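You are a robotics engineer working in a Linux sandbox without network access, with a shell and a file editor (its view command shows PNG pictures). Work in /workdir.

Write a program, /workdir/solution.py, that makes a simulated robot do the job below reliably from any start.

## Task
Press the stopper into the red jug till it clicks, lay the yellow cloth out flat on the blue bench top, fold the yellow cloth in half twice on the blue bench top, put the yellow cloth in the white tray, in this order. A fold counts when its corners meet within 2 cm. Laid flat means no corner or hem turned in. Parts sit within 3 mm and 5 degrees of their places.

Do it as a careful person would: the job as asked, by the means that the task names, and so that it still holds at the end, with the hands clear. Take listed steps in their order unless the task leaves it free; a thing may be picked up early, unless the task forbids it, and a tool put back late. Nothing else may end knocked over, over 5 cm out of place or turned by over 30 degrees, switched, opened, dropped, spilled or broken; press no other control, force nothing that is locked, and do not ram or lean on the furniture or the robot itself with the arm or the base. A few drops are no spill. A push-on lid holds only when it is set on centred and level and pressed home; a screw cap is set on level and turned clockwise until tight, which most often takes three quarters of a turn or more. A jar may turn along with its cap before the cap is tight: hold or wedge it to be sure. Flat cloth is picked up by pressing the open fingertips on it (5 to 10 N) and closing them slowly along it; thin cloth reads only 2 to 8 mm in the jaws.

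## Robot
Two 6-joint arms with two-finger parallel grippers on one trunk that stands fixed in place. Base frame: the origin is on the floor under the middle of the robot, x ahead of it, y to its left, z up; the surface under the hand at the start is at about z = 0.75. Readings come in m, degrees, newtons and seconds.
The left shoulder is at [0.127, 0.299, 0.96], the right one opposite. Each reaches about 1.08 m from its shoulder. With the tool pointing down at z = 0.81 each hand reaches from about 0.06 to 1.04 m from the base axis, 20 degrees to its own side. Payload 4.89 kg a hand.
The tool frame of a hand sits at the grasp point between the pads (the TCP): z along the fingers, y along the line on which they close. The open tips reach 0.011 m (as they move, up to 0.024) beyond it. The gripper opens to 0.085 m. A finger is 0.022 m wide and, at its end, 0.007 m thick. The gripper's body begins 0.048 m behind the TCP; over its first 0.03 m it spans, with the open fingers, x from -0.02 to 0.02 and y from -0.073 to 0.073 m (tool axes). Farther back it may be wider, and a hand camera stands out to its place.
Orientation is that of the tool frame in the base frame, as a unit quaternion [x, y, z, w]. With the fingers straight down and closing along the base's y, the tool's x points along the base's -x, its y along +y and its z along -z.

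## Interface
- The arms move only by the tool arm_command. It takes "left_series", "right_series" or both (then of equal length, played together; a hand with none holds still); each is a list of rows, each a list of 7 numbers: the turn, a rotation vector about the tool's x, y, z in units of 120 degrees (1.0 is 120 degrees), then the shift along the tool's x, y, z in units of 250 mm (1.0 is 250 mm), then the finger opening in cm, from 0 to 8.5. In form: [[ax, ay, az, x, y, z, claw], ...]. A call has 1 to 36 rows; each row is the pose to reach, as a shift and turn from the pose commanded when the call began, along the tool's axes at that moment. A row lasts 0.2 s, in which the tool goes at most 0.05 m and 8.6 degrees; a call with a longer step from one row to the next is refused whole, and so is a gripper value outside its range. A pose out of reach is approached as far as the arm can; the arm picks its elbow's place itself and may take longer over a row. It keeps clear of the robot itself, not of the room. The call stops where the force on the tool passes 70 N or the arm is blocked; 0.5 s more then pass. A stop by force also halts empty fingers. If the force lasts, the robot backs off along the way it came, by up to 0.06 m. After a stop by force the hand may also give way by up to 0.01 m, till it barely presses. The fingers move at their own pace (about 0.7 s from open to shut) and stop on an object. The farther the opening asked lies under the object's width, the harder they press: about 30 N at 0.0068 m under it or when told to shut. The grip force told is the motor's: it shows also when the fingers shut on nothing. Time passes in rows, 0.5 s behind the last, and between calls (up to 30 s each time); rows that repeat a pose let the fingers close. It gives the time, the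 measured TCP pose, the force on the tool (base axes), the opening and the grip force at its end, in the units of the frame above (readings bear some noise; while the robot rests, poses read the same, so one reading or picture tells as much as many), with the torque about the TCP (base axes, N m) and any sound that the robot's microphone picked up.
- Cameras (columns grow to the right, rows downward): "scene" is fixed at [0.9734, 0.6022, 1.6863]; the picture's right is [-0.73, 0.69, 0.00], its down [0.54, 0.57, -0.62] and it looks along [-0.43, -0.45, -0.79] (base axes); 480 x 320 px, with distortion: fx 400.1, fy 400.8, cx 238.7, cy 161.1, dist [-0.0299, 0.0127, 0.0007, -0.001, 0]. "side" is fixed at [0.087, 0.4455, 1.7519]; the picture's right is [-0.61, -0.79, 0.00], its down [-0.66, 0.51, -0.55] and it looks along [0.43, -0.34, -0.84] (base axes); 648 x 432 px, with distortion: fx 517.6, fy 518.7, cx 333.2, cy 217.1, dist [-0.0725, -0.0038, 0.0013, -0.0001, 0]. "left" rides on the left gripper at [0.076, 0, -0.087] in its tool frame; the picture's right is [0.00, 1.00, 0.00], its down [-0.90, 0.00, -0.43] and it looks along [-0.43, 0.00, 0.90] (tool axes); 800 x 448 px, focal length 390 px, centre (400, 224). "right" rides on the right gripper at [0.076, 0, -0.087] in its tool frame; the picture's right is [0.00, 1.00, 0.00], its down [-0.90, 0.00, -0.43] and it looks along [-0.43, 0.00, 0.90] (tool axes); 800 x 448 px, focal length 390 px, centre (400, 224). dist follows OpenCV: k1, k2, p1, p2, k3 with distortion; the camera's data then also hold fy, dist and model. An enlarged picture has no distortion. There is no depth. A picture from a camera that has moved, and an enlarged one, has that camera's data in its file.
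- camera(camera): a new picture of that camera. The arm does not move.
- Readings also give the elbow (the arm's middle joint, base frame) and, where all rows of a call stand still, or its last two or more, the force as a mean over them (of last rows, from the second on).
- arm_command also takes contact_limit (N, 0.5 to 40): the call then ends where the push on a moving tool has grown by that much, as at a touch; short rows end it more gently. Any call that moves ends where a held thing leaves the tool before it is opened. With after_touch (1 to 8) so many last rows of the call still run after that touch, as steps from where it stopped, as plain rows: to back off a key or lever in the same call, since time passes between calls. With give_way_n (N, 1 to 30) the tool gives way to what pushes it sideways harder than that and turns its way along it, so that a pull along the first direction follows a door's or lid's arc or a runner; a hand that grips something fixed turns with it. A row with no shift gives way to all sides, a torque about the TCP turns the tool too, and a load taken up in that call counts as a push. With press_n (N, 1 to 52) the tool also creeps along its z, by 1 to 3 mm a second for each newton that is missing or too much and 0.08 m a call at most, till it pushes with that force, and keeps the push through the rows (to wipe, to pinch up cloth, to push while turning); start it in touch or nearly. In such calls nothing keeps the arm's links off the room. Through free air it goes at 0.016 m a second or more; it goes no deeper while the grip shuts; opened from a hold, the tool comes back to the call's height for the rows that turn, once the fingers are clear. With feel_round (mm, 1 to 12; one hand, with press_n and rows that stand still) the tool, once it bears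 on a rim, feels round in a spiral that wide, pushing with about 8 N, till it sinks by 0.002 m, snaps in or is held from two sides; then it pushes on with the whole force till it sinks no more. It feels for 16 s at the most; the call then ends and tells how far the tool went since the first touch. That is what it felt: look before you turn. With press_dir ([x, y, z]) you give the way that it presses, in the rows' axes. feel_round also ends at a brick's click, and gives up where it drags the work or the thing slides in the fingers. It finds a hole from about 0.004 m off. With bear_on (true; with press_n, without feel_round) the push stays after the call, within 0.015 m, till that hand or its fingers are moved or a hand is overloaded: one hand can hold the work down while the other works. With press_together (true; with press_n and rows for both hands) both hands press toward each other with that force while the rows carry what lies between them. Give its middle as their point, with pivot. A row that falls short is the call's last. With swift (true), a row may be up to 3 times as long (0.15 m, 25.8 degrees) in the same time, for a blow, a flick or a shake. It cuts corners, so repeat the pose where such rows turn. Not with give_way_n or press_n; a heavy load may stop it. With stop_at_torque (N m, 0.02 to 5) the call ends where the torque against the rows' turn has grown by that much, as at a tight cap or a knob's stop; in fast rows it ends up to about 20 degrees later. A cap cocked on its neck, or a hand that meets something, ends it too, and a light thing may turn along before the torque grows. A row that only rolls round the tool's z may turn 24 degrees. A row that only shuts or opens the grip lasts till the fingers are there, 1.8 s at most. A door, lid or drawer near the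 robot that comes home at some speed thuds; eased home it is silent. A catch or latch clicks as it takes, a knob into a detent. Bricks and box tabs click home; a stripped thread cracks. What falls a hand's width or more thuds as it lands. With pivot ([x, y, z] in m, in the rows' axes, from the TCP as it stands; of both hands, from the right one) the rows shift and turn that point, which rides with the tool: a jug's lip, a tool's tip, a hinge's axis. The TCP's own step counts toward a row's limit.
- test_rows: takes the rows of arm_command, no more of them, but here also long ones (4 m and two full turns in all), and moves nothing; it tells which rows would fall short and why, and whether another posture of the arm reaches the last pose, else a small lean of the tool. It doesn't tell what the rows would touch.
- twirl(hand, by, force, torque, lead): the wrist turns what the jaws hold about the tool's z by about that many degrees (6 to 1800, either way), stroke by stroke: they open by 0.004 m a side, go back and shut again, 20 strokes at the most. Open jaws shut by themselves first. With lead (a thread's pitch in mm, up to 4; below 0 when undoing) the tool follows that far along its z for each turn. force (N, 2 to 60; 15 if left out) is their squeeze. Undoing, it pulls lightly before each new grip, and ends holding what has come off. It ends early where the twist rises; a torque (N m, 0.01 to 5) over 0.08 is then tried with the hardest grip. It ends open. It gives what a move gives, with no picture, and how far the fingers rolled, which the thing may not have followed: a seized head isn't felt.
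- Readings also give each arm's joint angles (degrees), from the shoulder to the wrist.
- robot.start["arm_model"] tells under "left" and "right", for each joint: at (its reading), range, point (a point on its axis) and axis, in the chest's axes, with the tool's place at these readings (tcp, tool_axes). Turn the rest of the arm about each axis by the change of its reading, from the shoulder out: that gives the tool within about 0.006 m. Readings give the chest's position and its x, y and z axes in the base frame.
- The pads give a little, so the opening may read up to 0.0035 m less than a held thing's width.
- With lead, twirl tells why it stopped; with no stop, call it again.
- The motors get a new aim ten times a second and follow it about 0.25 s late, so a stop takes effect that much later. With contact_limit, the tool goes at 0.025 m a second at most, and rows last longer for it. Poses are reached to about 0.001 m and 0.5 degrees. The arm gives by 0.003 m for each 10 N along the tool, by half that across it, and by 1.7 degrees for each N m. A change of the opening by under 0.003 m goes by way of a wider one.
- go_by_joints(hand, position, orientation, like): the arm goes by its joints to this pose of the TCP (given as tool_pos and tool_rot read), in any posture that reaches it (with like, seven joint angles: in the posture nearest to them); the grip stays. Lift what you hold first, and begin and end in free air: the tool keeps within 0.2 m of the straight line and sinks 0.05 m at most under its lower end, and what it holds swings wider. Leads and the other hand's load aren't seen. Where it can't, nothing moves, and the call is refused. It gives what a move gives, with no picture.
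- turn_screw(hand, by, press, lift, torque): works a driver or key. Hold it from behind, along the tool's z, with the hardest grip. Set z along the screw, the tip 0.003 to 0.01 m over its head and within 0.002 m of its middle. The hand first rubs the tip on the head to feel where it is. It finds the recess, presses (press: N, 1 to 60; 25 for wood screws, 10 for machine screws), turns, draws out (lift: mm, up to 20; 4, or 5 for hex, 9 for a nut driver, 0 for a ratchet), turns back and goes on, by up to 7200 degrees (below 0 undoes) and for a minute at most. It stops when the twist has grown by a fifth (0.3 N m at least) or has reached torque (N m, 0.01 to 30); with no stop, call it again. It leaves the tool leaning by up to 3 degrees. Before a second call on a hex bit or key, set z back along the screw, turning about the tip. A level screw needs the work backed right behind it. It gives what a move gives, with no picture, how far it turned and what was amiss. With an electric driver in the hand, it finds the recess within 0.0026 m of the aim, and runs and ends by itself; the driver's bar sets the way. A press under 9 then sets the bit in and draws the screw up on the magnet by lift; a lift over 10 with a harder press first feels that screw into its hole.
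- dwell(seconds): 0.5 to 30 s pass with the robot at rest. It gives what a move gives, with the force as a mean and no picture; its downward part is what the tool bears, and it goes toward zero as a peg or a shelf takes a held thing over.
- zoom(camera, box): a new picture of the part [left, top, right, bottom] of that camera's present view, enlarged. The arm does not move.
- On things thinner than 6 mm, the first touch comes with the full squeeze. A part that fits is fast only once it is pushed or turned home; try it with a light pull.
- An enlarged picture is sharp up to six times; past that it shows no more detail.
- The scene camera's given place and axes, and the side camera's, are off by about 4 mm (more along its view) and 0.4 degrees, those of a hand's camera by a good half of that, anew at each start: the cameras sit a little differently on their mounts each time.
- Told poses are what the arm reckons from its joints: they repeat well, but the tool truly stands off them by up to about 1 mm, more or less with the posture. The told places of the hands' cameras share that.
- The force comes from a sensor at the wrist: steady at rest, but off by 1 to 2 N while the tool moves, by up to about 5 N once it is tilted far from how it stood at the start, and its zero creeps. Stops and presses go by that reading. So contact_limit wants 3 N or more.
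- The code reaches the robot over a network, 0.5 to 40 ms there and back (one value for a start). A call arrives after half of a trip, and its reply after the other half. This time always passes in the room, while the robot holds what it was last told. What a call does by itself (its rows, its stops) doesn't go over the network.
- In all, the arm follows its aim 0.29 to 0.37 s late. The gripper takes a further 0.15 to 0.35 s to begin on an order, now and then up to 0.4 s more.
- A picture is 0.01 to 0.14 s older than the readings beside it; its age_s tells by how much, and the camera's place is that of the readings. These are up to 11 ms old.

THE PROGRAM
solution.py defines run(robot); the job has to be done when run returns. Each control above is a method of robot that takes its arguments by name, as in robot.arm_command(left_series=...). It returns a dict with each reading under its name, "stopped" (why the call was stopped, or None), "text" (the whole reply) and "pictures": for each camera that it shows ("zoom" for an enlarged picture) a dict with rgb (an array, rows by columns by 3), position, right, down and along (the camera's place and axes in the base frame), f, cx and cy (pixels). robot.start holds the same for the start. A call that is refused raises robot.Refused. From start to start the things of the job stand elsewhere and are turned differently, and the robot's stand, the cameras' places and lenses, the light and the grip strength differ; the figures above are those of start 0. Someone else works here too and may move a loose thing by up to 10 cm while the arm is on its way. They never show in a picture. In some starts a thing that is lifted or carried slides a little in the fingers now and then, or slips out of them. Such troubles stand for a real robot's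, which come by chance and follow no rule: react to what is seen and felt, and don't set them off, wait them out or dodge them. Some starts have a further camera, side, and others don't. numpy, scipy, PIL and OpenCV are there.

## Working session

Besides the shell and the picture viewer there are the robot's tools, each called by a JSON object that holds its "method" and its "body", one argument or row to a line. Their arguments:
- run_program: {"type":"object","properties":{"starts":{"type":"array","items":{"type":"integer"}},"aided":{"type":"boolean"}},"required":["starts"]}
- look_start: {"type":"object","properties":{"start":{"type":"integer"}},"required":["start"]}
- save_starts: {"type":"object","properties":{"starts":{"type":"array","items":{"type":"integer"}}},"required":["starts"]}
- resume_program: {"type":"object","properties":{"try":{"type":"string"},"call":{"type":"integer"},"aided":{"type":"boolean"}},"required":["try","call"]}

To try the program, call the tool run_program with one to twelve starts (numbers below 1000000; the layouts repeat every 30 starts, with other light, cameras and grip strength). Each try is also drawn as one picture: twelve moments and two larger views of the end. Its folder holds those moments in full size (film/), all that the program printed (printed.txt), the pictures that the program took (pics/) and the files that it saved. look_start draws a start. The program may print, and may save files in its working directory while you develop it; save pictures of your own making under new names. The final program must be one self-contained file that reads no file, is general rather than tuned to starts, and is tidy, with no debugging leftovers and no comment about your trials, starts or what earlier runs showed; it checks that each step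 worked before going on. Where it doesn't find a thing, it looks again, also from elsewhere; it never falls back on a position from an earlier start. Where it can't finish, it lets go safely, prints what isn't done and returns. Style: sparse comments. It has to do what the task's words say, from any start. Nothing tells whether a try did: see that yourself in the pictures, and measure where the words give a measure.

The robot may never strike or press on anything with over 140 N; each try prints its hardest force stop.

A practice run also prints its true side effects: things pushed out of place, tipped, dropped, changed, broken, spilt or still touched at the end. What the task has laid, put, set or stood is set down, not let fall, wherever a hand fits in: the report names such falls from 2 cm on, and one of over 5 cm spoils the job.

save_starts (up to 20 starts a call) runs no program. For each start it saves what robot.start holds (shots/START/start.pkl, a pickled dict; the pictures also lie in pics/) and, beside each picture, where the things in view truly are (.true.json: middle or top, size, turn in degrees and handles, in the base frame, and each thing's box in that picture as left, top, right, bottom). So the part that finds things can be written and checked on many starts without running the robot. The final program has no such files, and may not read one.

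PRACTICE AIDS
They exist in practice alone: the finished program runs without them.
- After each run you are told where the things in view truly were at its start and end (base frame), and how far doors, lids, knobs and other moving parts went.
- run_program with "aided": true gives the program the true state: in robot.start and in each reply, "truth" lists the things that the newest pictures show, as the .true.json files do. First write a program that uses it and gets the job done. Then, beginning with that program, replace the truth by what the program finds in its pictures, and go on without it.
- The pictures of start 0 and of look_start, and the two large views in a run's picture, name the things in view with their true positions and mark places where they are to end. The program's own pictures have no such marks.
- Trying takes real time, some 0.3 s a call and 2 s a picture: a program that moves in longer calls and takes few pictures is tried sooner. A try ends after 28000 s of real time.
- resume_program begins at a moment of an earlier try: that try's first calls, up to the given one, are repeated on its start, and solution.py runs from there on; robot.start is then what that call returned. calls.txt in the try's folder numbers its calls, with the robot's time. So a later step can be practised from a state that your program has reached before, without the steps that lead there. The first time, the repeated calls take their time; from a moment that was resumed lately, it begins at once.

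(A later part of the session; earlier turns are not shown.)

```bash
cd /workdir; cat src/fold.py
```

```text
V = dict(hem=0.008, spine=0.003, lean1=50, lean_hem=20, lean_spine=55)
Fold = namedtuple("Fold", "jaws hang finish")
FIRST, SECOND = Fold(JAWS, 0.148, 0.14), Fold(WIDE, 0.134, 0.105)
HALF = SIDE / 2


class Folding(Spreading):
    """Folds the cloth by its middle line: the halves hang together and are laid down toward the robot."""

    def __init__(self, robot):
        super().__init__(robot)
        self.spine = -AHEAD

    def brushed(self, grips, swing, middle, fold):
        """Legs that hang the held spine, brush the free hems along till they trail together, and lay it about the middle."""
        centre = np.mean([g["xy"] for g in grips.values()], 0)

        def pose(xy, z, part=1.0, least=0):
            attitudes = {h: (g["yaw"] + swing * part, max(g["lean"], least) * part) for h, g in grips.items()}
            return {h: (at(xy + turned(grips[h]["xy"] - centre, swing * part) * 0.985, BENCH_Z + z) - down(*a).apply([0, 0, 0.024]), a)
                    for h, a in attitudes.items()}

        end = middle - (fold.finish - 0.044) * AHEAD
        touch, top = end + (fold.finish + 0.056) * AHEAD, fold.hang + 0.06
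        rise = [pose(centre + (touch - centre) * t, top, t) for t in (0, 0.33, 0.67, 1)]
        brush = [pose(touch - 0.01 * AHEAD, fold.hang - 0.015), pose(touch - 0.07 * AHEAD, fold.hang - 0.02)]
        lay = [pose(end + (0.4 * fold.finish - 0.007) * AHEAD, 0.072, least=17), pose(end + 0.012 * AHEAD, 0.04, least=35),
               dict(pose(end, 0.019, least=35), step=0.012)]
        leave = {h: (p - down(*a).apply([0, 0, 0.06]), None, 2.5) for h, (p, a) in pose(end, 0.019, least=35).items()}
        return rise, brush, lay, leave

    def across(self, shape, k, shift, lean):
        """Grips at both ends of the middle line between sides k and k + 2, each shifted away from the robot; the line's bearing."""
        sides, tints = shape.sides(), shape.hem_tints()
        ends = dict(zip(HANDS, sorted([sides[k].middle, sides[k + 2].middle], key=lambda p: -p[1])))
        line, grips = unit(ends["left"] - ends["right"]), {}
        ahead = turned(line, -90)
        # The pattern's middle line lies beside the true middle, on the side of the plain hem.
        lined = np.sign(sides[max(k - 1, k + 1, key=lambda i: tints[i])].out @ ahead)
        for h, s in SIGN.items():
            edge = ends[h] + line * ((shape.nearest(ends[h]) - ends[h]) @ line)
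            grips[h] = dict(edge=edge, out=s * line, xy=edge - s * 0.016 * line + shift[h] * ahead, lean=lean[h],
                            yaw=bearing(line) - 90 - 90 * s, beside=(shift[h] + 0.003 * lined) * ahead)
        return grips, bearing(line)

    def double(self, grips, line, fold):
        shut = {h: (None, None, 0.0) for h in grips}
        for shift in ([x, y] for x in (0, -0.02) for y in (0, -0.04, 0.04)):
            middle = np.array([max(self.edge + 0.125, 0.58), self.site[1]]) + shift
            rise, brush, lay, leave = self.brushed(grips, wrap(90 - line), middle, fold)
            if self.route(self.hover(grips, fold.jaws), self.lower(grips, fold.jaws) + [shut] + rise + brush + lay + [leave]):
                break
        else:
            self.log("no fold", self.why)
            return False
        self.log("fold", middle, grips, fold, corners(self).ravel())
        if not self.pinch(grips, fold.jaws):
            return False
        self.carry(*rise, step=0.03)
        hung(self, "hang %s" % [self.gap(h) for h in HANDS])
        self.carry(*brush, step=0.02)
        self.carry(*lay, step=0.025)
        hung(self, "down")
        self.release(HANDS, 2.5)
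        self.cloth, self.spine = middle, -AHEAD
        return True

    def is_neat(self, shape, length, slack):
        """Whether the outline is a clean rectangle of this length by half the cloth's side."""
        sides = sorted(shape.sides(), key=lambda s: s.length)
        self.log("neat?", *(f"{bearing(s.out):.0f}:{s.length * 1000:.0f}/{s.ragged * 1000:.0f}/{s.missing * 1000:.0f}" for s in shape.sides()))
        report(self, "seen")
        return shape.whole and all(abs(s.length - due) < slack and s.ragged < slack and s.missing < 1.5 * slack
                                   for s, due in zip(sides, (HALF, HALF, length, length)))

    def fold_once(self, shape):
        """Returns the way to turn the strip so that the end where its lower layer sticks out lies far from the robot."""
        sides = shape.sides()
        k = min((0, 1), key=lambda k: abs(sides[k].out[0]))
        grips, line = self.across(shape, k, dict.fromkeys(HANDS, 0.0), dict.fromkeys(HANDS, V["lean1"]))
        self.log("bias", shape.bias())
        sides_true(self, "flat")
        return self.double(grips, line, FIRST) and np.sign(turned(shape.bias(), 90 - line).prod())

    def turn_strip(self, shape, sense):
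        side = max(shape.sides(), key=lambda s: s.length)
        line = wrap(bearing(side.out), 180) + 90 - 20 * sense
        goal = np.array([max(self.edge + 0.2, 0.6), self.site[1]])
        if not self.slide([(shape.quad().mean(0), line), (goal, 90 + 52 * sense)], 0.12):
            return False
        self.cloth, self.spine = goal, turned(self.spine, 72 * sense)
        return True

    def fold_again(self, shape):
        sides = shape.sides()
        k = max((0, 1), key=lambda k: sides[k].length)
        at_spine = {h: self.spine[1] * s > 0 for h, s in SIGN.items()}
        grips, line = self.across(shape, k, {h: V["spine"] if at_spine[h] else V["hem"] for h in HANDS},
                                  {h: V["lean_spine"] if at_spine[h] else V["lean_hem"] for h in HANDS})
        return self.double(grips, line, SECOND)

    def fold_twice(self, shape, slack):
        """The outline of the folded cloth, or None if a fold came out badly."""
        sense = self.fold_once(shape)
        if not sense:
            return None
        shape = self.see_cloth()
        if not self.is_neat(shape, SIDE, slack) or not self.turn_strip(shape, sense):
            return None
        for _ in range(3):
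            shape = self.see_cloth()
            if not self.is_neat(shape, SIDE, slack):
                return None
            if self.fold_again(shape):
                shape = self.see_cloth()
                return shape if self.is_neat(shape, HALF, slack) else None
        return None


class Stowing(Folding):
    """Tows the folded cloth into the tray, so that its corners lie together all the way."""

    def spine_of(self, shape):
        return max(shape.sides(), key=lambda s: s.out @ self.spine)

    def check_tray(self):
        """Looks at the tray and at the cloth beside it; the cloth's outline."""
        for _ in range(3):
            p = self.within_reach("right", at(self.tray[0] + [-0.14, 0.02], 1.22), 0)
            self.travel({"right": (p, (0, 0, 0), WIDE), "left": self.aside("left")})
            cam = self.look("right")
            save(f"tray{self.ncall:03d}", cam)
            found = find_tray(cam, self.bench)
            self.log("tray", found, self.tray)
            if found is not None and found[3] and np.ptp(found[1]) < 0.012:
                self.tray = found
                return
            if found is not None:
                self.tray = (found[0], *self.tray[1:])

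    def spin(self, shape, way, goal):
        """Slides the folded cloth under one open hand till it lies at the goal with its spine this way."""
        out, middle = self.spine_of(shape).out, shape.quad().mean(0)
        turn = wrap(bearing(way) - bearing(out))
        yaw = self.best_yaw("right", turned(out, 90), turn)
        steps = np.linspace(0, 1, int(max(abs(turn) / 5, norm(goal - middle) / 0.014)) + 2)
        if not self.rub([[{"right": (middle + (goal - middle) * t, yaw + turn * t)} for t in steps]], {"right": WIDE}):
            return False
        self.cloth, self.spine = goal, way
        return True

    def tow(self, side, middle, way, misses):
        """Pinches the spine, with the outer finger the lower and the inner one the farther in after each miss."""
        grip = dict(edge=side.middle, out=side.out, xy=side.middle + (0.005 - 0.004 * misses) * side.out,
                    yaw=self.best_yaw("right", side.out), roll=2 + 2 * min(misses, 1))
        if not self.pinch({"right": grip}, 4.5, 7):
            return False
        yaw = grip["yaw"] + wrap(bearing(way) - bearing(side.out))
        legs = [{"right": (at(grip["xy"], BENCH_Z + 0.11),)}]
        legs += [{"right": (at(middle + d * way, BENCH_Z + z), yaw)} for d, z in ((-0.06, 0.115), (0.04, 0.09), (0.068, 0.06), (0.076, 0.04))]
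        self.carry(*legs, step=0.02, near="tray")
        self.release(["right"], 2.5, "tray")
        self.cloth = middle
        return True

    def stow(self, shape, slack):
        """True once the cloth is seen to lie folded inside the tray."""
        self.check_tray()
        misses = 0
        for _ in range(8):
            middle, half, turn = self.tray[:3]
            way, side = heading(turn - 90), self.spine_of(shape)
            ahead, aside = turned(side.middle - middle, 90 - turn) + [0.198, 0]
            if abs(ahead) > 0.012 or abs(aside) > 0.02 or side.out @ way < 0.98:
                self.spin(shape, way, middle - (0.198 + (side.middle - shape.quad().mean(0)) @ side.out) * way)
            else:
                misses += not self.tow(side, middle, way, misses)
            shape = self.see_cloth("right")
            if not self.is_neat(shape, HALF, slack):
                return False
            if (np.abs(turned(shape.points - middle, -turn)) < half).all():
                return True
        return False


class Job(Stowing):
    def do_cloth(self, rounds=6):
        self.choose_site()
        for _ in range(rounds):
            slack = 0.02
            try:
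                shape = self.fold_twice(self.lay_flat(), slack)
                if shape:
                    closeups(self, shape, "pack")
                if shape and self.stow(shape, slack):
                    closeups(self, self.see_cloth("right"), "tray", "right")
                    return
            except Unsafe as e:
                self.log("UNSAFE", e)
                self.let_go()
            self.hints, self.trailing = [], None
            self.log("REDO")
            if self.now["time"] > 330:
                break
        raise Failed("the cloth is not folded and in the tray")
```

```bash
cd /workdir; cat src/cloth.py
```

```text
TOUCH_Z = BENCH_Z + 0.025
JAWS = 4.0
WIDE = 8.5
SIGN = {"left": 1, "right": -1}
AHEAD = np.array([1.0, 0.0])


def touch_z(jaws):
    """The height of the tool when fingertips this far apart rest on the bench."""
    return TOUCH_Z - 0.011 * (jaws / 8.5) ** 2


class ClothHands(JugWork):
    """Ways to see, pinch, hang and slide the cloth."""

    def __init__(self, robot):
        super().__init__(robot)
        self.cloth = None

    def choose_site(self):
        self.edge = self.bench[0, 0]
        self.tray_side = self.tray[0][1] + self.tray[1].max()
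        self.site = np.array([max(self.edge + 0.045, 0.5) + SIDE / 2, max(self.tray_side + 0.26, -0.02)])

    def view(self, middle, hand="left", half=0.32, z=1.2):
        other = HANDS[hand == "left"]
        p = self.within_reach(hand, at(middle + [-0.29 * (z - BENCH_Z), 0.02 * SIGN[hand]], z), 0)
        self.travel({hand: (p, (0, 0, 0), 8.5), other: self.aside(other)})
        cams = [self.look(hand)]
        shape = Outline(cams, middle, half, self.bench)
        for pitch in (16, -16):
            if not shape.found or ((shape.points[shape.cut, 0] - p[0] - 0.05) * pitch > 0).any():
                leg = {hand: (self.within_reach(hand, p + [0.0016 * pitch, 0, 0.0017 * pitch], (0, pitch)), (0, pitch)), "rest": 1}
                if self.safe(self.plan([leg])):
                    self.go(leg)
                    cams.append(self.look(hand))
                    shape = Outline(cams, middle, half, self.bench)
        self.log("view", shape.area / SIDE ** 2, shape.found and (shape.whole, shape.middle))
        save(f"view{self.ncall:03d}", cams)
        return shape

    def see_cloth(self, hand="left"):
        def anywhere(cam):
            shape = Outline(cam, self.bench.mean(0), (self.bench[1] - self.bench[0]) / 2, self.bench, 0.002)
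            return shape.middle if shape.area > 0.006 else None

        for again in (True, True, False):
            if self.cloth is None:
                self.cloth, self.views = self.search(anywhere, "yellow cloth"), []
            shape = self.view(self.cloth, hand)
            off = norm(shape.middle - self.cloth) if shape.found else 1
            self.cloth = shape.middle if shape.found else None
            if shape.found and (off < (0.09 if shape.whole else 0.03) or not again):
                return shape
        raise Failed("the yellow cloth was not found")

    def best_yaw(self, hand, axis, turn=0.0):
        """Of the yaws that close the fingers along this axis, the one that suits the wrist now and after the turn."""
        best = -35 * SIGN[hand]
        options = wrap(bearing(axis) - 90, 180) + np.array([-180, 0, 180])
        return min(options, key=lambda y: abs(y + turn - best) + 3 * max(abs(y - best) - 120, 0))

    def closer(self, hand, grip):
        """The grip, set right by a look from just above it; None if the cloth is not there."""
        cam = self.look(hand)
        save(f"hover{self.ncall:03d}{hand}", cam)
        shape = Outline(cam.centre_on_fingers(), grip["edge"], 0.08, self.bench, 0.0005)
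        if not shape.found or norm(shape.nearest(grip["edge"]) - grip["edge"]) > 0.02:
            self.log("not there", hand)
            return None
        if "out" in grip:
            near = shape.points[norm(shape.points - grip["edge"]) < 0.028] - grip["edge"]
            self.log("spine off", np.median(near @ grip["out"]))
            xy = grip["xy"] + np.median(near @ grip["out"]) * grip["out"]
            if "beside" in grip:
                axis = heading(grip["yaw"] + 90)
                off = shape.stripe(xy, axis, -grip["out"])
                self.log("stripe", hand, off, grip["beside"] @ axis)
                if off is not None:
                    xy = xy + axis * off + grip["beside"]
            return dict(grip, xy=xy)
        if "hem" in grip:
            tips = [i for i in shape.tips() if norm(shape.points[i] - grip["edge"]) < 0.015]
            if tips:
                new = shape.grip(max(tips, key=shape.cornerness), grip["hem"], True)
                if norm(new["xy"] - grip["xy"]) < 0.015:
                    return dict(grip, xy=new["xy"])
        return grip

    def holding(self, hands):
        return [h for h in hands if self.gap(h) > 0.0009]

    def hover(self, grips, jaws=JAWS):
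        return {h: (at(g["xy"], TOUCH_Z + 0.07), (g["yaw"], 0, g.get("roll", 0)), jaws) for h, g in grips.items()}

    def lower(self, grips, jaws=JAWS):
        return [{h: (at(g["xy"], TOUCH_Z + 0.03),) for h, g in grips.items()},
                {"step": 0.012, **{h: (at(g["xy"], touch_z(jaws) + 0.007),) for h, g in grips.items()}}]

    def gather(self, grips, jaws, press):
        """Presses the open fingertips on the cloth and closes them along it."""
        settle = [{"rows": 4, **{h: () for h in grips}}]
        for claw in np.linspace(jaws, 0, 2 if jaws <= JAWS else 5)[1:]:
            self.go(*settle, {"rows": 2, "ease": True, **{h: (None, None, claw) for h in grips}}, press_n=press)
            settle = []

    def pinch(self, grips, jaws=JAWS, press=9):
        """Pinches the cloth up at these places; lets go again unless every hand has it."""
        self.travel(self.hover(grips, jaws))
        fine = {h: self.closer(h, g) for h, g in grips.items()}
        if None in fine.values():
            return False
        grips = fine if self.safe(self.plan(self.lower(fine, jaws))) else grips
        self.go(*self.lower(grips, jaws))
        self.gather(grips, jaws, press)
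        for _ in range(2):
            stuck = {h: g for h, g in grips.items() if self.gap(h) > 0.007 and self.now[h + "_gripper_force"] > 20}
            if stuck and jaws == WIDE:
                self.log("REP stuck", [self.gap(h) for h in grips])
                self.go({"rows": 4, **{h: (self.pos(h) + 0.002 * UP, None, 5.0) for h in stuck}})
                self.go(self.lower(stuck, 5.0)[1])
                self.gather(stuck, 5.0, press)
        weak = []
        for less in (6, 3):
            if any(self.now[h + "_gripper_force"] < 5 for h in grips):
                weak.append([self.gap(h) for h in grips])
                self.go({h: (None, None, 0.55 if self.gap(h) < 0.004 and less < 6 else 0.0) for h in grips},
                        {"rows": 2, **{h: (None, None, 0.0) for h in grips}}, press_n=less)
        self.log("pinched", [(self.gap(h), self.now[h + "_gripper_force"]) for h in grips], weak)
        self.go({"step": 0.015, **{h: (self.pos(h) + 0.04 * UP,) for h in grips}})
        self.log("lifted", [(self.gap(h), self.now[h + "_gripper_force"]) for h in grips], self.now["stopped"])
        if len(self.holding(grips)) == len(grips):
            return True
        self.go({"step": 0.015, **{h: (at(g["xy"], TOUCH_Z + 0.005),) for h, g in grips.items()}})
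        self.release(grips)
        return False

    def release(self, hands, jaws=JAWS, near=None):
        self.go({h: (None, None, jaws) for h in hands}, near=near)
        self.go({"step": 0.02, **{h: (self.pos(h) - self.rot(h).apply([0, 0, 0.06]),) for h in hands}}, near=near)

    def carry(self, *legs, **options):
        """Goes on to the last leg's end also if the cloth slips from a hand on the way."""
        if self.go(*legs, **options)["stopped"]:
            self.log("stopped", self.now["stopped"])
            self.go(legs[-1], **options)

    def drape(self, grips, middle, along, way, drop, height=0.03):
        """Legs that hang the cloth between both hands, and a function for those that lay it down along the way."""
        line = grips["left"]["xy"] - grips["right"]["xy"]
        mid, turn = grips["right"]["xy"] + line / 2, wrap(bearing(along) - bearing(line))
        width = norm(line) - 0.01
        end = middle + way * (drop / 2 - 0.01)
        hang, top = end - way * (drop + 0.055), TOUCH_Z + drop + 0.028
        final = {h: g["yaw"] + turn + g.get("twist", 0) for h, g in grips.items()}
        pitch = 30 * np.clip((hang[0] + abs(along[0]) * width / 2 + 0.4 * (top - 1.1) - 0.7) / 0.15, 0, 1)
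        rise = []
        for t in (0.25, 0.5, 0.75, 1):
            c, half = mid + (hang - mid) * t * t, turned(unit(line), turn * t) * width / 2
            z = TOUCH_Z + 0.04 + (top - TOUCH_Z - 0.04) * min(1, 1.4 * t)
            rise.append({h: (at(c + s * half, z), (grips[h]["yaw"] + (final[h] - grips[h]["yaw"]) * t, pitch * min(1, 1.6 * t)))
                         for h, s in SIGN.items()})

        def lay(width, shift=0.0):
            def both(xy, z, pitch):
                return {h: (at(xy + along * (s * width / 2 + shift), z), (final[h], pitch)) for h, s in SIGN.items()}

            last = 150 * max(end[0] - 0.84, 0)
            return [both(hang, top, pitch), both(end - 0.015 * way, TOUCH_Z + max(height, 0.025), last),
                    dict(both(end, TOUCH_Z + height, last), step=0.012)]

        return rise, lay, width

    def can_drape(self, grips, rise, legs, jaws=JAWS):
        shut = {h: (None, None, 0.0) for h in grips}
        leave = {h: (legs[-1][h][0] + [0.01, 0, 0.07], None, JAWS) for h in grips}
        return self.route(self.hover(grips, jaws), self.lower(grips, jaws) + [shut] + rise + legs + [leave])

    def stretch(self, widest=0.43):
        """Draws the hands apart till the cloth is taut; how far apart they then are."""
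        line = self.pos("left") - self.pos("right")
        extra = unit(line) * (widest - norm(line)) / 2
        legs = {h: (self.pos(h) + s * extra,) for h, s in SIGN.items()}
        tension = (self.force("right") - self.force("left")) @ unit(line) / 2
        if len(self.holding(HANDS)) == 2 and tension < 2 and norm(line) < widest and self.safe(self.plan([legs])):
            self.go(legs, step=0.005, contact_limit=3)
        self.log("taut", norm(self.pos("left") - self.pos("right")))
        return norm(self.pos("left") - self.pos("right"))

    def rub(self, strokes, jaws, press=4):
        """Presses the fingertips on the cloth and slides them through these strokes, each a list of {hand: (xy, yaw)}."""
        def pose(step, lift):
            return {h: (at(xy, lift[h] + touch_z(jaws[h])), yaw, jaws[h]) for h, (xy, yaw) in step.items()}

        first, last = strokes[0][0], strokes[-1][-1]
        level = {z: dict.fromkeys(first, z) for z in (0, 0.004, 0.05)}
        sketch = [pose(step, level[0]) for stroke in strokes for step in stroke[::3] + stroke[-1:]]
        legs = self.route(pose(first, level[0.05]), sketch + [pose(last, level[0.05])])
        if legs is None:
            return False
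        self.go(*legs)
        self.go(pose(first, level[0.004]), step=0.012)
        self.go({"rows": 4, **{h: () for h in first}}, press_n=press)
        for stroke in strokes:
            for i in range(0, len(stroke), 30):
                lift = {h: self.pos(h)[2] - touch_z(jaws[h]) for h in first}
                self.play(self.plan([pose(step, lift) for step in stroke[i:i + 30]]), press_n=press)
            self.log("rubbed", self.now["stopped"])
        self.go({h: (self.pos(h) + 0.05 * UP,) for h in first}, step=0.02)
        return True

    def slide(self, stations, radius):
        """Slides the cloth under both hands. A station is the point between them and the bearing from right to left."""
        strokes = []
        for (c0, a0), (c1, a1) in zip(stations, stations[1:]):
            n = int(np.ceil(max(abs(a1 - a0) / 4, norm(c1 - c0) / 0.012, 1)))
            path = [(c0 + (c1 - c0) * t, a0 + (a1 - a0) * t) for t in np.linspace(0, 1, n + 1)]
            strokes.append([{h: (c + s * radius * heading(a), a - 90 - 90 * s) for h, s in SIGN.items()} for c, a in path])
        return self.rub(strokes, dict.fromkeys(HANDS, 6.0))
```

```bash
cd /workdir; cat src/flat.py src/arm.py
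```

```text
class Spreading(ClothHands):
    """Gets the cloth flat: hangs it from its corners till it is roughly open, then tidies it on the bench."""

    def __init__(self, robot):
        super().__init__(robot)
        self.chance = np.random.default_rng(0)
        self.hints, self.trailing = [], None

    def trail(self, shape):
        """Lifts the cloth by one tip and draws it out along the bench."""
        rated = {i: -0.3 for i in np.flatnonzero(shape.angle(0.03) < 178)[::15]}
        rated.update({i: shape.cornerness(i) for i in shape.tips()})
        order = sorted(rated, key=lambda i: rated[i] + self.chance.uniform(0, 0.2), reverse=True)
        for i, hand in ((i, h) for i in order for h in HANDS):
            inward, side = shape.inward(i), SIGN[hand]
            grip = dict(edge=shape.points[i], xy=shape.points[i] + 0.033 * inward, yaw=self.best_yaw(hand, inward))
            end = self.within_reach(hand, at(self.site + [-0.02, -0.13 * side], TOUCH_Z + 0.06), 0)
            start = self.within_reach(hand, at(end[:2] + [0, 0.45 if hand == "left" else -0.3], 1.19), 0)
            legs = [{hand: (self.within_reach(hand, at(grip["xy"], 1.1), grip["yaw"]),)}, {hand: (start, 0)},
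                    {hand: (at(end, TOUCH_Z + 0.006),), "step": 0.03}]
            other = HANDS[hand == "left"]
            way = self.route({other: self.aside(other), **self.hover({hand: grip})}, self.lower({hand: grip}) + legs)
            if way:
                break
        else:
            return False
        self.log("trail", hand, grip["xy"], rated[i])
        self.go(*way)
        if not self.pinch({hand: grip}):
            return False
        self.carry(*legs)
        self.release([hand])
        self.hints, self.trailing, self.cloth = [(end[:2], rated[i])], np.array([0.0, side]), self.site
        return True

    def pairs(self, shape, doubt):
        """Pairs of outline points, the likeliest neighbouring corners first."""
        tips = shape.tips()
        rated = {i: -0.1 for i in np.flatnonzero(shape.angle(0.03) < 178)[::12] if not shape.cut[i]}
        rated.update({i: shape.cornerness(i) for i in tips})
        if len(tips):
            for xy, sure in self.hints:
                i = min(tips, key=lambda i: norm(shape.points[i] - xy))
                if norm(shape.points[i] - xy) < 0.06:
                    rated[i] = 0.7 * max(rated[i], sure)
            if self.trailing is not None:
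                i = max(tips, key=lambda i: shape.points[i] @ self.trailing)
                rated[i] = max(rated[i], 0.7)
        pairs = []
        luck = {i: self.chance.uniform(0, doubt) for i in rated}
        for i, j in ((i, j) for i in rated for j in rated if i < j):
            d = norm(shape.points[i] - shape.points[j])
            fresh = 0 if self.trailing is None else ((shape.points[i] + shape.points[j]) / 2 - shape.middle) @ self.trailing
            if 0.15 < d < 0.48:
                fit = 4 * max(SIDE - 0.02 - d, 0) + min(30 * max(d - SIDE - 0.02, 0), 1.5)
                pairs.append((rated[i] + rated[j] + rated[i] * rated[j] - fit + luck[i] + luck[j]
                              + fresh * (8 if shape.area > 0.7 * SIDE ** 2 else 2), i, j))
        return [(i, j, rated[i], rated[j]) if shape.points[i, 1] > shape.points[j, 1] else (j, i, rated[j], rated[i])
                for _, i, j in sorted(pairs, reverse=True)]

    def spread(self, shape, doubt):
        """Hangs the cloth from two corners and lays it down so that the held hem is not turned over."""
        for i, j, *sure in self.pairs(shape, doubt)[:30]:
            line = unit(shape.points[i] - shape.points[j])
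            grips = {"left": shape.grip(i, -line), "right": shape.grip(j, line)}
            turn = wrap(90 - bearing(grips["left"]["xy"] - grips["right"]["xy"]))
            lies = 0
            for h, g in grips.items():
                g["twist"] = wrap(-turn - bearing(g["axis"]), 180) * (1 if "hem" in g else 0.5)
                g["yaw"] = self.best_yaw(h, g["axis"], turn + g["twist"])
                lies += turned(g["axis"], turn)[0] * (2 if "hem" in g else 1)
            way = -AHEAD if lies > 0 else AHEAD
            rise, lay, width = self.drape(grips, self.site + 0.025 * way, heading(90), way, SIDE - CELL)
            if self.can_drape(grips, rise, lay(width)):
                break
        else:
            return False
        self.log("spread", way, shape.points[i], shape.points[j], np.round(sure, 2), ["hem" in g for g in grips.values()])
        if not self.pinch(grips):
            return False
        self.carry(*rise[:-1], dict(rise[-1], rest=3))
        taut = self.stretch() - 0.008
        legs = lay(taut, max(0, self.tray_side + 0.08 + taut / 2 - self.site[1]))
        self.carry(*(legs if self.safe(self.plan(legs)) else lay(width)), step=0.03)
        self.hints = [(self.pos(h)[:2] + 0.03 * way, c) for h, c in zip(HANDS, sure)]
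        self.trailing, self.cloth = -way, self.site
        self.log("laid", [(self.gap(h), self.now[h + "_gripper_force"]) for h in grips])
        self.release(HANDS)
        return True

    def smooth(self, shape, way, length=0.065):
        """Presses on the two corners that lie this way and slides the cloth along, which draws out what is tucked under behind."""
        side = max(shape.sides(), key=lambda s: s.out @ way)
        along = turned(side.out, 90) * np.sign(side.out[0])
        middle = side.middle - 0.045 * side.out
        radius = min(shape.reach(middle, along), shape.reach(middle, -along)) - 0.03
        self.log("smooth", side.out, radius)
        return radius > 0.07 and self.slide([(middle, bearing(along)), (middle + length * side.out, bearing(along))], radius)

    def swivel(self, shape, turn):
        """Turns the cloth on the bench and brings it just clear of the front edge."""
        middle = shape.quad().mean(0)
        goal = np.array([max(self.edge + 0.035 - turned(shape.points - middle, turn)[:, 0].min(), 0.6), self.site[1]])
        self.log("swivel", turn)
        for line in 90 - turn / 2 + np.array([0, 15, -15]):
            radius = min(shape.reach(middle, heading(line)), shape.reach(middle, -heading(line)), 0.18) - 0.035
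            if radius > 0.07 and self.slide([(middle, line), (goal, line + turn)], radius):
                self.cloth = goal
                return True
        return False

    def comb(self, shape, side, over=0.1):
        """Slides this side out over the bench's front edge and back, so that what is tucked in there falls open."""
        along = turned(side.out, -90)
        middle, line = side.middle - (over + 0.05) * side.out, bearing(along)
        middle = middle + along * (shape.reach(middle, along) - shape.reach(middle, -along)) / 2
        radius = min(shape.reach(middle, along) - 0.035, 0.13)
        hidden = SIDE - min(s.length for s in shape.sides() if abs(s.out @ side.out) < 0.5)
        ready = np.array([self.edge + over + 0.09, self.site[1]])
        back = ready + np.clip(hidden, 0.02, 0.08) * AHEAD
        self.log("comb", side.out, radius)
        if radius > 0.07 and self.slide([(middle, line), (ready, 90), (ready - 0.14 * AHEAD, 90), (back, 90)], radius):
            self.cloth = back
            return True
        return False

    def widen(self, shape, k):
        """Presses near both ends of the short side k and draws the hands apart, which pulls out a ridge."""
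        side, opposite = shape.sides()[k], shape.sides()[k - 2]
        middle = side.middle - side.out * (0.15 if opposite.length < side.length + 0.008 else 0.07)
        for line in sorted(bearing(side.out) + np.array([90, -90]), key=lambda a: abs(wrap(a - 90))):
            line = 90 + wrap(line - 90)
            ends = {h: middle + s * heading(line) * (shape.reach(middle, s * heading(line)) - 0.025) for h, s in SIGN.items()}
            stroke = [{h: (ends[h] + s * d * heading(line), line - 90 - 90 * s) for h, s in SIGN.items()}
                      for d in np.linspace(0, (SIDE - side.length) / 2, 5)]
            if self.rub([stroke], dict.fromkeys(HANDS, WIDE), 3):
                self.log("widen", line, side.length)
                return True
        return False

    def iron(self, shape, corner):
        """Presses the fingertips by a cupped corner and opens them along its diagonal."""
        inward, tip = unit(shape.middle - corner), shape.nearest(corner)
        xy = tip + inward * max(norm(tip - corner) + 0.015, 0.035)
        for hand in HANDS[::1 if corner[1] > shape.middle[1] else -1]:
            other, touch = HANDS[hand == "left"], {hand: (at(xy, touch_z(1.0) + 0.004),), "step": 0.012}
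            way = self.route({hand: (at(xy, TOUCH_Z + 0.05), self.best_yaw(hand, inward), 1.0), other: self.aside(other)},
                             [touch, {hand: (None, None, 5.5)}])
            if way:
                self.log("iron", corner)
                self.go(*way, touch)
                self.go({"rows": 4, hand: ()}, {"rows": 4, "ease": True, hand: (None, None, 5.5)}, press_n=4)
                self.move(hand, self.pos(hand) + 0.05 * UP, step=0.02)
                return True
        return False

    def tidy(self, shape):
        """Works on one flaw after another; the cloth's outline once it is flat, else None."""
        wound, target, tried = 0.0, None, []

        def times(work, way):
            return sum(w == work and abs(wrap(bearing(way) - wound - d)) < 40 for w, d in tried)

        def note(work, way):
            tried.append((work, bearing(way) - wound))

        if self.trailing is not None and self.trailing[0] and self.smooth(shape, self.trailing):
            shape = self.see_cloth()
        self.hints, self.trailing = [], None
        for _ in range(20):
            if shape.area < 0.6 * SIDE ** 2:
                return None
            sides = shape.sides()
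            flaws = [max(s.ragged + 0.005, shape.tucked(s) + 0.003, s.missing, sides[k - 3].missing, SIDE - 0.05 - sides[k - 1].length)
                     for k, s in enumerate(sides)]
            rough = [k for k in range(4) if flaws[k] > 0.016 and times("comb", sides[k].out) < 2]
            cupped = [s.start for k, s in enumerate(sides) if times("iron", s.start - shape.middle) < 1
                      and shape.sharpness(s.start) < 0.45 and s.missing < 0.03
                      and (s.missing < 0.016 or times("comb", s.out) + times("comb", sides[k - 1].out))]
            short = [k for k, s in enumerate(sides) if s.length < SIDE - 0.014 and not times("widen", s.out)]
            self.log("flat?", *(f"{bearing(s.out):.0f}:{s.length * 1000:.0f} r{s.ragged * 1000:.0f} t{shape.tucked(s) * 1000:.0f} |m{s.missing * 1000:.0f} q{shape.sharpness(s.start):.1f}|" for s in sides))
            if target is None and rough and all(norm(shape.nearest(c) - c) < 0.016 for c in cupped):
                k = max(rough, key=lambda k: flaws[k] * 0.3 ** times("comb", sides[k].out) * (1 - 0.1 * sides[k].out[0]))
                target = bearing(sides[k].out) - wound
            if target is not None:
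                side = max(sides, key=lambda s: s.out @ heading(target + wound))
                turn = wrap(180 - bearing(side.out))
                if abs(turn) <= 40:
                    note("comb", side.out)
                    wound, target = wound + turn * self.comb(shape, side), None
                elif self.swivel(shape, np.clip(turn, -90, 90)):
                    wound += np.clip(turn, -90, 90)
                else:
                    return None
            elif not inside(shape.points, self.bench, 0.008).all():
                self.swivel(shape, 0)
            elif cupped:
                if self.iron(shape, cupped[0]):
                    note("iron", cupped[0] - shape.middle)
                else:
                    wound += 90 * self.swivel(shape, 90)
            elif short:
                k = min(short, key=lambda k: sides[k].length)
                if self.widen(shape, k):
                    note("widen", sides[k].out)
                else:
                    wound += 90 * self.swivel(shape, 90)
            else:
                return shape if shape.whole and max(flaws) <= 0.016 and min(s.length for s in sides) > SIDE - 0.022 else None
            shape = self.see_cloth()
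        return None

    def lay_flat(self, tries=25):
        best, doubt = 0, 0.1
        for _ in range(tries):
            try:
                shape = self.see_cloth()
                if shape.area > 0.68 * SIDE ** 2:
                    shape = self.tidy(shape)
                    if shape:
                        return shape
                    shape, best = self.see_cloth(), 0
                doubt = 0.1 if shape.area > best + 0.05 * SIDE ** 2 else min(doubt + 0.2, 0.9)
                best = max(0.95 * best, shape.area)
                heaped = shape.area < 0.4 * SIDE ** 2 and (self.trailing is None or doubt > 0.6 and self.trailing[0])
                if heaped and self.trail(shape) or self.spread(shape, doubt):
                    continue
                self.log("no spread")
                if shape.area < 0.5 * SIDE ** 2 and doubt > 0.4:
                    self.trail(self.see_cloth())
            except Unsafe as e:
                self.log("UNSAFE", e)
                self.let_go()
        raise Failed("the cloth could not be laid flat")

    def let_go(self):
        """Lowers what the hands hold onto the bench and draws them back."""
        hands = [h for h in self.holding(HANDS) if self.claw[h] < 1]
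        if hands:
            self.play(self.plan([{h: (at(self.pos(h), TOUCH_Z + 0.02), self.attitude(h)[0]) for h in hands}], 0.03), contact_limit=10)
        self.play(self.plan([{h: (None, None, max(self.claw[h], JAWS)) for h in HANDS},
                             {h: (at(self.pos(h), max(self.pos(h)[2], TOUCH_Z + 0.08)),) for h in HANDS}], 0.03))


class Arm:
    """Joint model of one arm, for reach and clearance checks."""

    def __init__(self, start, hand):
        m = start["arm_model"][hand]
        chest, axes = np.array(start["chest position"]), np.array(start["chest axes"])
        self.keep = [i for i, r in enumerate(m["range"]) if r[1] > r[0]]
        self.at = np.radians(m["at"])[self.keep]
        self.range = np.radians(m["range"])[self.keep]
        self.point = np.array(m["point"])[self.keep] @ axes + chest
        self.axis = np.array([unit(a) for a in np.array(m["axis"])[self.keep] @ axes])
        self.tcp = np.array(m["tcp"]) @ axes + chest
        self.tool = Rotation.from_quat(start[hand + "_tool_rot"]).as_matrix()
        self.cross = np.array([np.cross(np.eye(3), a) for a in self.axis])

    def forward(self, q):
        R, t = np.eye(3), np.zeros(3)
        points, axes = [], []
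        for p, a, K, d in zip(self.point, self.axis, self.cross, q - self.at):
            points.append(R @ p + t)
            axes.append(R @ a)
            R = R @ (np.eye(3) + np.sin(d) * K + (1 - np.cos(d)) * K @ K)
            t = points[-1] - R @ p
        return R @ self.tcp + t, R @ self.tool, np.array(points), np.array(axes)

    def solve(self, p, r, q):
        goal = r.as_matrix()
        for _ in range(40):
            tcp, R, points, axes = self.forward(q)
            err = np.r_[p - tcp, 0.3 * cv2.Rodrigues(goal @ R.T)[0].ravel()]
            if np.linalg.norm(err) < 5e-4:
                return q if q[2] > np.radians(14) and abs(np.sin(q[4])) > 0.25 else None
            J = np.vstack([np.cross(axes, tcp - points).T, 0.3 * axes.T])
            dq = J.T @ np.linalg.solve(J @ J.T + 1e-4 * np.eye(6), err)
            q = np.clip(q + dq * min(1, 0.4 / np.abs(dq).max()), self.range[:, 0], self.range[:, 1])
        return None

    def spheres(self, q, claw):
        """Rows of x, y, z and radius that cover the arm from the elbow down."""
        tcp, R, points, _ = self.forward(q)
        elbow, wrist1, wrist2 = points[2:5]
        hub = tcp - 0.242 * R[:, 2]
        balls = [(*(elbow + (wrist1 - elbow) * t), 0.045) for t in np.linspace(0, 1, 8)]
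        balls += [(*elbow, 0.07), (*wrist1, 0.055), (*(wrist1 + wrist2) / 2, 0.045), (*wrist2, 0.048), (*hub, 0.048)]
        balls += [(*(tcp - d * R[:, 2]), 0.043) for d in (0.09, 0.13, 0.18)]
        balls += [(*(tcp + R @ [0.076, 0, -0.087]), 0.032)]
        for side in (-1, 1):
            balls += [(*(tcp + R @ [0, side * (claw / 200 + out), z]), r)
                      for out, z, r in ((0.004, 0.01, 0.013), (0.014, -0.02, 0.018), (0.012, -0.05, 0.022))]
        return np.array(balls)
```

```bash
cd /workdir; cat src/body.py src/jug.py
```

```text
class Failed(Exception):
    pass


class Unsafe(Failed):
    pass


class Body:
    """Motion in the base frame. A pose is (position, (yaw, pitch, roll), claw in cm)."""

    def __init__(self, robot):
        self.robot = robot
        self.now = robot.start
        self.claw = {h: 8.5 for h in HANDS}
        self.arms = {h: Arm(robot.start, h) for h in HANDS}
        self.bench = None
        self.tray = None
        self.jug = None
        self.handle = None
        self.clicked = False

    def pos(self, hand):
        return np.array(self.now[hand + "_tool_pos"], float)

    def rot(self, hand):
        return Rotation.from_quat(self.now[hand + "_tool_rot"])

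    def gap(self, hand):
        return float(self.now[hand + "_finger_gap"])

    def force(self, hand):
        return np.array(self.now[hand + "_contact_force"], float)

    def joints(self, hand):
        return np.radians(self.now[hand + "_joint angles"])[self.arms[hand].keep]

    def attitude(self, hand):
        """Yaw, pitch and roll, with the yaw counted as the wrist has wound it."""
        a, q = angles(self.rot(hand)), np.degrees(self.joints(hand))
        wound = (q[0] - q[5]) * self.arms[hand].axis[0, 2]
        a[0] = wound + wrap(a[0] - wound)
        return a

    def solve(self, hand, p, a):
        a, q = np.r_[a, 0, 0][:3], self.joints(hand)
        q[5] = q[0] - np.radians(a[0]) * self.arms[hand].axis[0, 2]
        return self.arms[hand].solve(p, down(*a), q)

    def call(self, name, **args):
        reply = getattr(self.robot, name)(**args)
        if "left_tool_pos" in reply:
            self.now = reply
        self.clicked |= "snap" in reply["text"]
        return reply

    def look(self, camera):
        return Cam(self.call("camera", camera=camera)["pictures"][camera], self.claw.get(camera))

    def zoom(self, camera, box):
        return Cam(self.call("zoom", camera=camera, box=[int(round(b)) for b in box])["pictures"]["zoom"])

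    def rows(self, hand, poses):
        p0, r0 = self.pos(hand), self.rot(hand).inv()
        return [[*((r0 * down(*a)).as_rotvec(degrees=True) / 120).tolist(), *(r0.apply(p - p0) / 0.25).tolist(), float(c)]
                for p, a, c in poses]

    def play(self, tracks, **options):
        n = len(next(iter(tracks.values())))
        for i in range(0, n, 36):
            part = {h: t[i:i + 36] for h, t in tracks.items()}
            reply = self.call("arm_command", **{h + "_series": self.rows(h, t) for h, t in part.items()}, **options)
            for h, t in part.items():
                self.claw[h] = t[-1][2]
            if reply["stopped"]:
                break
        return reply

    def plan(self, legs, step=0.042, turn=7.5):
        """Cuts legs, each {hand: pose} with None for 'as it is', into rows."""
        state = {h: (self.pos(h), self.attitude(h), self.claw[h]) for h in HANDS if any(h in leg for leg in legs)}
        tracks = {h: [] for h in state}
        for leg in legs:
            goal, n = {}, leg.get("rows", 1)
            for h, old in state.items():
                p, a, c = (o if v is None else v for o, v in zip(old, tuple(leg.get(h, ())) + (None,) * 3))
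                goal[h] = (np.array(p, float), np.r_[a, 0, 0][:3].astype(float), c)
                n = max(n, norm(goal[h][0] - old[0]) / leg.get("step", step), norm(goal[h][1] - old[1]) / turn)
            n = int(np.ceil(n))
            for h, (p0, a0, c0) in state.items():
                p1, a1, c1 = goal[h]
                for t in np.arange(1, n + 1) / n:
                    tracks[h].append((p0 + (p1 - p0) * t, a0 + (a1 - a0) * t, c0 + (c1 - c0) * t if leg.get("ease") else c1))
                tracks[h] += [tracks[h][-1]] * leg.get("rest", 0)
            state = goal
        return tracks

    def room(self, balls, near=None):
        """The least gap between these spheres and the walls or the jug."""
        p, r = balls[:, :3], balls[:, 3]
        gaps = [1.0]
        if self.bench is not None:
            gaps += [(p[:, 1] - r - self.bench[0, 1]).min() + 0.01, (self.bench[1, 0] - p[:, 0] - r).min() - 0.02]
        if self.tray is not None and near != "tray":
            middle, half, turn = self.tray[:3]
            out = np.abs(turned(p[:, :2] - middle, -turn)) - half
            out = np.where(out.max(1) > 0, norm(np.maximum(out, 0)), np.maximum(-out.max(1) - 0.006, 0))
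            gaps.append((np.hypot(out, np.maximum(p[:, 2] - TRAY_RIM, 0)) - r).min() - 0.004)
        if self.jug is not None and near != "jug":
            posts = [(self.jug, 0.037, JUG_TOP - 0.07), (self.jug, 0.028, JUG_TOP - 0.025)]
            if self.handle is None:
                posts += [(self.jug, 0.065, JUG_TOP - 0.065)]
            else:
                posts += [(self.jug + d * heading(self.handle), 0.016, JUG_TOP - 0.03) for d in (0.047, -0.03)]
            for xy, radius, top in posts:
                gaps.append((np.hypot(norm(p[:, :2] - xy), np.maximum(p[:, 2] - top, 0)) - radius - r).min())
        return min(gaps)

    def safe(self, tracks, near=None, margin=0.006):
        """Whether all rows are in reach and clear of the walls, the jug and the other arm."""
        q = {h: self.joints(h) for h in HANDS}
        balls = {h: self.arms[h].spheres(q[h], self.claw[h]) for h in HANDS}

        def gap():
            a, b = balls.values()
            between = (norm(a[:, None, :3] - b[None, :, :3]) - a[:, None, 3] - b[None, :, 3]).min()
            return min(between - 0.01, *(self.room(balls[h], near) for h in tracks))

        least = min(margin, gap() - 0.002)
        for row in zip(*tracks.values()):
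            for h, (p, a, claw) in zip(tracks, row):
                q[h] = self.arms[h].solve(p, down(*a), q[h])
                if q[h] is None:
                    self.why = ("reach", h, p, a)
                    return False
                balls[h] = self.arms[h].spheres(q[h], claw)
            if gap() < least:
                self.why = ("gap", gap(), [self.room(balls[h], near) for h in tracks], row)
                return False
        return True

    def go(self, *legs, step=0.042, turn=7.5, near=None, **options):
        tracks = self.plan(legs, step, turn)
        if not self.safe(tracks, near):
            raise Unsafe("no clear way for the arm", self.why)
        return self.play(tracks, **options)

    def move(self, hand, p=None, a=None, claw=None, rows=1, rest=0, **options):
        return self.go({hand: (p, a, claw), "rows": rows, "rest": rest}, **options)

    def within_reach(self, hand, p, a):
        """The point, drawn toward the shoulder as far as the arm needs."""
        arm, p = self.arms[hand], np.array(p, float)
        for _ in range(30):
            q = self.solve(hand, p, a)
            if q is not None and q[2] > np.radians(20):
                break
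            p[:2] += 0.012 * unit(arm.point[0, :2] - p[:2])
        return p

    def route(self, goals, then=(), floor=BENCH_Z + 0.11):
        """Legs that bring the hands to their goals over whatever stands between, or None."""
        for height in (floor, JUG_TOP + 0.05, JUG_TOP + 0.11):
            for turn_late in (False, True):
                rise, cross = {}, {}
                for h, (p, a, claw) in goals.items():
                    here, now = self.pos(h), self.attitude(h)
                    a = now if a is None else a
                    if here[2] < height - 0.005 and (norm(here[:2] - p[:2]) > 0.02 or abs(now[0] - np.ravel(a)[0]) > 10):
                        rise[h] = (self.within_reach(h, at(here, height), now),)
                        cross[h] = (self.within_reach(h, at(p, max(height, p[2])), a), None if turn_late else a, claw)
                    elif here[2] >= height - 0.005:
                        cross[h] = (self.within_reach(h, at(p, max(height, p[2])), a), None if turn_late else a, claw)
                legs = [leg for leg in (rise, cross) if leg] + [dict(goals, rest=1)]
                if self.safe(self.plan(legs + list(then))):
                    return legs
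        return None

    def travel(self, goals, **options):
        legs = self.route(goals, **options)
        if legs is None:
            raise Unsafe("no clear way for the arm", self.why)
        return self.go(*legs)


class Bench(Body):
    """Finds the things on the bench."""

    def __init__(self, robot):
        super().__init__(robot)
        self.views = []
        self.lens_error = np.zeros(2)

    def aside(self, hand):
        y = 0.5 if hand == "left" else max(self.bench[0, 1] + 0.15, -0.48)
        return np.array([0.46, y, JUG_TOP + 0.11]), (0, 0, 0), 8.5

    def survey(self, ahead=0.64, left=0.0):
        goals = {"left": (np.array([ahead, 0.27 + left, 1.2]), (0, -22), None),
                 "right": (np.array([ahead, -0.14 + min(left, 0) / 2, 1.2]), (0, -22), 8.5)}
        self.travel({h: (self.within_reach(h, p, a), a, c) for h, (p, a, c) in goals.items()})
        self.views = [self.look(h) for h in HANDS]
        return self.views

    def search(self, find, what):
        """Looks from one place after another till find makes something of the pictures."""
        for place in (None, (0.64, 0), (0.52, 0.13), (0.76, 0.1), (0.52, -0.12), (0.76, -0.1)):
            try:
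                views = self.views if place is None else self.survey(*place)
            except Unsafe:
                continue
            for cam in views:
                found = find(cam)
                if found is not None:
                    return found
        raise Failed(f"the {what} was not found")

    def overview(self):
        first = [Cam(self.robot.start["pictures"][h], 8.5) for h in HANDS]
        self.bench = self.search(lambda cam: find_bench(first + self.views), "blue bench top")
        self.bench[1, 0] = max(self.bench[1, 0], self.bench[0, 0] + BENCH_DEPTH)

        def tray(cam):
            found = find_tray(cam, self.bench)
            return found if found is not None and found[1].min() > 0.08 else None

        self.tray = self.search(tray, "white tray")


class JugWork(Bench):
    HAND = "left"

    def __init__(self, robot):
        super().__init__(robot)
        self.stoppered = False
        self.home = None

    def free_yaw(self, xy, z, claw, prefer=0.0):
        """The yaw nearest to the preferred one that leaves the most room at this place."""
        arm, options = self.arms[self.HAND], []
        for yaw in np.arange(-135, 136, 15.0):
            q = self.solve(self.HAND, at(xy, z), yaw)
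            if q is not None:
                options.append((min(self.room(arm.spheres(q, claw)), 0.035) - 0.00005 * abs(yaw - prefer), yaw))
        if not options:
            raise Failed("the stopper is out of reach")
        return max(options)[1]

    def seen_at(self, xy):
        return xy - turned(self.lens_error, self.attitude(self.HAND)[0])

    def neck_from(self, xy, yaw):
        """Looks down on the jug: the picture and the neck's place in it. Notes whether the stopper sits there."""
        self.travel({self.HAND: (at(xy, JUG_TOP + 0.08), yaw, 8.5), "right": self.aside("right")})
        cam = self.look(self.HAND)
        mouth = find_mouth(cam, xy)
        knob, score = find_knob(cam, xy)
        self.stoppered = mouth is None and score > 0.55
        self.log("neck", mouth, knob, score)
        return cam, knob if self.stoppered else mouth

    def locate_jug(self):
        """Looks at the neck from two opposite sides, which also tells how the camera sits."""
        def red(cam):
            return max(filter(None, (find_red(c, self.bench) for c in self.views)), key=lambda f: f[1], default=None)

        for _ in range(4):
            guess = self.search(red, "red jug")[0]
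            self.views, self.jug, self.handle = [], guess, None
            first, neck = self.neck_from(guess, -90)
            if neck is not None and norm(neck - guess) > 0.035:
                first, neck = self.neck_from(neck, -90)
            if neck is None:
                continue
            second, again = self.neck_from(2 * neck - self.pos(self.HAND)[:2], 90)
            if again is not None and norm(again - neck) < 0.016:
                self.jug = (neck + again) / 2
                self.lens_error = turned((again - neck) / 2, -90)
                self.handle = find_handle([first, second], self.jug)
                return
        raise Failed("the jug's mouth was not found")

    def check_jug(self):
        """Ends above the jug, lined up with its handle, and sure of where it stands."""
        for _ in range(3):
            if self.handle is not None:
                neck = self.neck_from(self.jug, wrap(self.handle, 180))[1]
                if neck is not None and norm(self.seen_at(neck) - self.jug) < 0.008:
                    self.jug = self.seen_at(neck)
                    return
            self.views = []
            self.locate_jug()
        raise Failed("the jug was not found again")

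    def stopper_in_view(self, cam):
        xy, score = find_stopper(cam, self.bench.mean(0), (self.bench[1] - self.bench[0]) / 2, self.bench)
        return xy if score > 0.82 and (self.jug is None or norm(xy - self.jug) > 0.05) else None

    def take_stopper(self, xy):
        hand, grip_z = self.HAND, BENCH_Z + STOPPER_H + 0.001
        for _ in range(6):
            if xy is None:
                self.views = []
                xy = self.search(self.stopper_in_view, "stopper")
            yaw = self.free_yaw(xy, grip_z, 7.5, self.attitude(hand)[0])
            self.travel({hand: (at(xy, BENCH_Z + 0.12), yaw, 7.5)})
            found, score = find_stopper(self.look(hand), xy, 0.12, self.bench)
            if score < 0.8:
                xy = None
                continue
            moved, xy = norm(found - xy) > 0.02, self.seen_at(found)
            if moved:
                continue
            self.go({hand: (at(xy, grip_z + 0.04),)}, {hand: (at(xy, grip_z),), "step": 0.014})
            self.move(hand, claw=3.8)
            if abs(self.gap(hand) - 2 * STOPPER_R) < 0.005:
                return
            self.go({hand: (None, None, 7.5)}, {hand: (at(xy, BENCH_Z + 0.12),)})
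        raise Failed("the stopper could not be picked up")

    def set_stopper(self):
        """Sets the held stopper into the mouth; False if it was lost on the way."""
        hand = self.HAND
        seat = self.pos(hand)[2] - BENCH_Z + MOUTH_Z - 0.004
        self.move(hand, at(self.pos(hand), seat + 0.08))
        for _ in range(5):
            if self.gap(hand) > 2 * STOPPER_R - 0.006:
                self.move(hand, at(self.jug, seat + 0.08), rest=1, near="jug")
            if self.gap(hand) < 2 * STOPPER_R - 0.006:
                return False
            mouth = find_mouth(self.look(hand), self.jug)
            self.log("mouth", None if mouth is None else self.seen_at(mouth) - self.jug)
            if mouth is None:
                self.views = []
                self.jug, self.handle = self.search(lambda cam: find_red(cam, self.bench), "red jug")[0], None
                continue
            off, self.jug = norm(self.seen_at(mouth) - self.jug), self.seen_at(mouth)
            if off > 0.008:
                self.handle = None
            if off < 0.003:
                break
        else:
            raise Failed("the jug's mouth was not found")
        self.move(hand, at(self.jug, seat + 0.022), rest=1, near="jug")
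        self.move(hand, at(self.jug, seat - 0.018), step=0.003, contact_limit=4, near="jug")
        self.log("touch", self.pos(hand)[2] - seat)
        if self.pos(hand)[2] > seat + 0.007:
            self.move(hand, rows=3, press_n=8, feel_round=4, near="jug")
        self.move(hand, claw=6.5, near="jug")
        self.move(hand, at(self.jug, JUG_TOP + 0.08), near="jug")
        return True

    def push_stopper(self):
        """Presses on the stopper with the shut fingertips; True if it has clicked home."""
        hand = self.HAND
        self.move(hand, at(self.jug, JUG_TOP + 0.045), None, 0.0, rest=3, near="jug")
        self.move(hand, at(self.jug, JUG_TOP + 0.018), step=0.004, contact_limit=4, near="jug")
        if self.force(hand)[2] > 1 or self.now["stopped"]:
            self.move(hand, rows=5, press_n=25, near="jug")
        home = abs(self.pos(hand)[2] - JUG_TOP - 0.025) < 0.0015
        self.log("top", self.pos(hand)[2], self.clicked)
        self.move(hand, at(self.jug, JUG_TOP + 0.08), near="jug")
        return self.clicked or home

    def stopper_jug(self):
        xy = self.search(self.stopper_in_view, "stopper")
        self.locate_jug()
        for _ in range(5):
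            if not self.stoppered:
                self.take_stopper(xy)
                xy, self.clicked = None, False
                self.set_stopper()
            self.check_jug()
            if self.stoppered and self.push_stopper():
                return
        raise Failed("the stopper did not click home")

    def carry_jug(self, way, yaw):
        """Carries the jug in short legs and sets it down early if it slides in the fingers, before its foot can drag far."""
        hand, gap, z = self.HAND, self.gap(self.HAND), self.pos(self.HAND)[2]
        track = self.plan([{hand: (at(self.jug, z + 0.015),)}] + [{hand: (at(xy, z + 0.015), yaw)} for xy in way], 0.013, 4)[hand]
        if not self.safe({hand: track}, "jug"):
            way = []
        for i in range(0, len(track) if way else 0, 2):
            if self.play({hand: track[i:i + 2]})["stopped"] or abs(self.gap(hand) - gap) > 0.0012:
                self.log("REP jug slid", gap, self.gap(hand))
                self.play({hand: [track[i]]})
                break
        self.move(hand, at(self.pos(hand), z - 0.004), step=0.003, contact_limit=4, near="jug")
        self.log("jug down", self.pos(hand)[2] - z)

    def shift_jug(self, goal, handle=None):
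        """Moves the jug along the bench's front edge till it is seen to stand at the goal."""
        hand = self.HAND
        for _ in range(10):
            self.check_jug()
            self.home = self.home or (self.jug, self.handle)
            turn = 0 if handle is None else wrap(handle - self.handle)
            if norm(self.jug - goal) < 0.015 and abs(turn) < 12:
                return
            lane = np.array([self.bench[0, 0] + 0.085, min(self.jug[1], goal[1])])
            lane[0] = min(lane[0], max(self.jug[0], goal[0]))
            yaw = self.attitude(hand)[0]
            self.move(hand, at(self.jug, BENCH_Z + 0.175), None, WIDE, step=0.025, near="jug", rest=1)
            self.move(hand, claw=3.0, near="jug")
            self.carry_jug([lane, goal] if abs(self.jug[1] - goal[1]) > 0.05 else [goal], yaw + turn)
            self.jug, self.handle = self.pos(hand)[:2], self.handle + self.attitude(hand)[0] - yaw
            self.move(hand, claw=WIDE, near="jug")
            self.move(hand, at(self.jug, JUG_TOP + 0.08), near="jug")
        raise Failed("the jug could not be moved")

    def park_jug(self):
        self.shift_jug(np.array([self.bench[0, 0] + 0.065, self.bench[1, 1] - 0.07]))

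    def return_jug(self):
        if self.home:
            self.shift_jug(*self.home)
```

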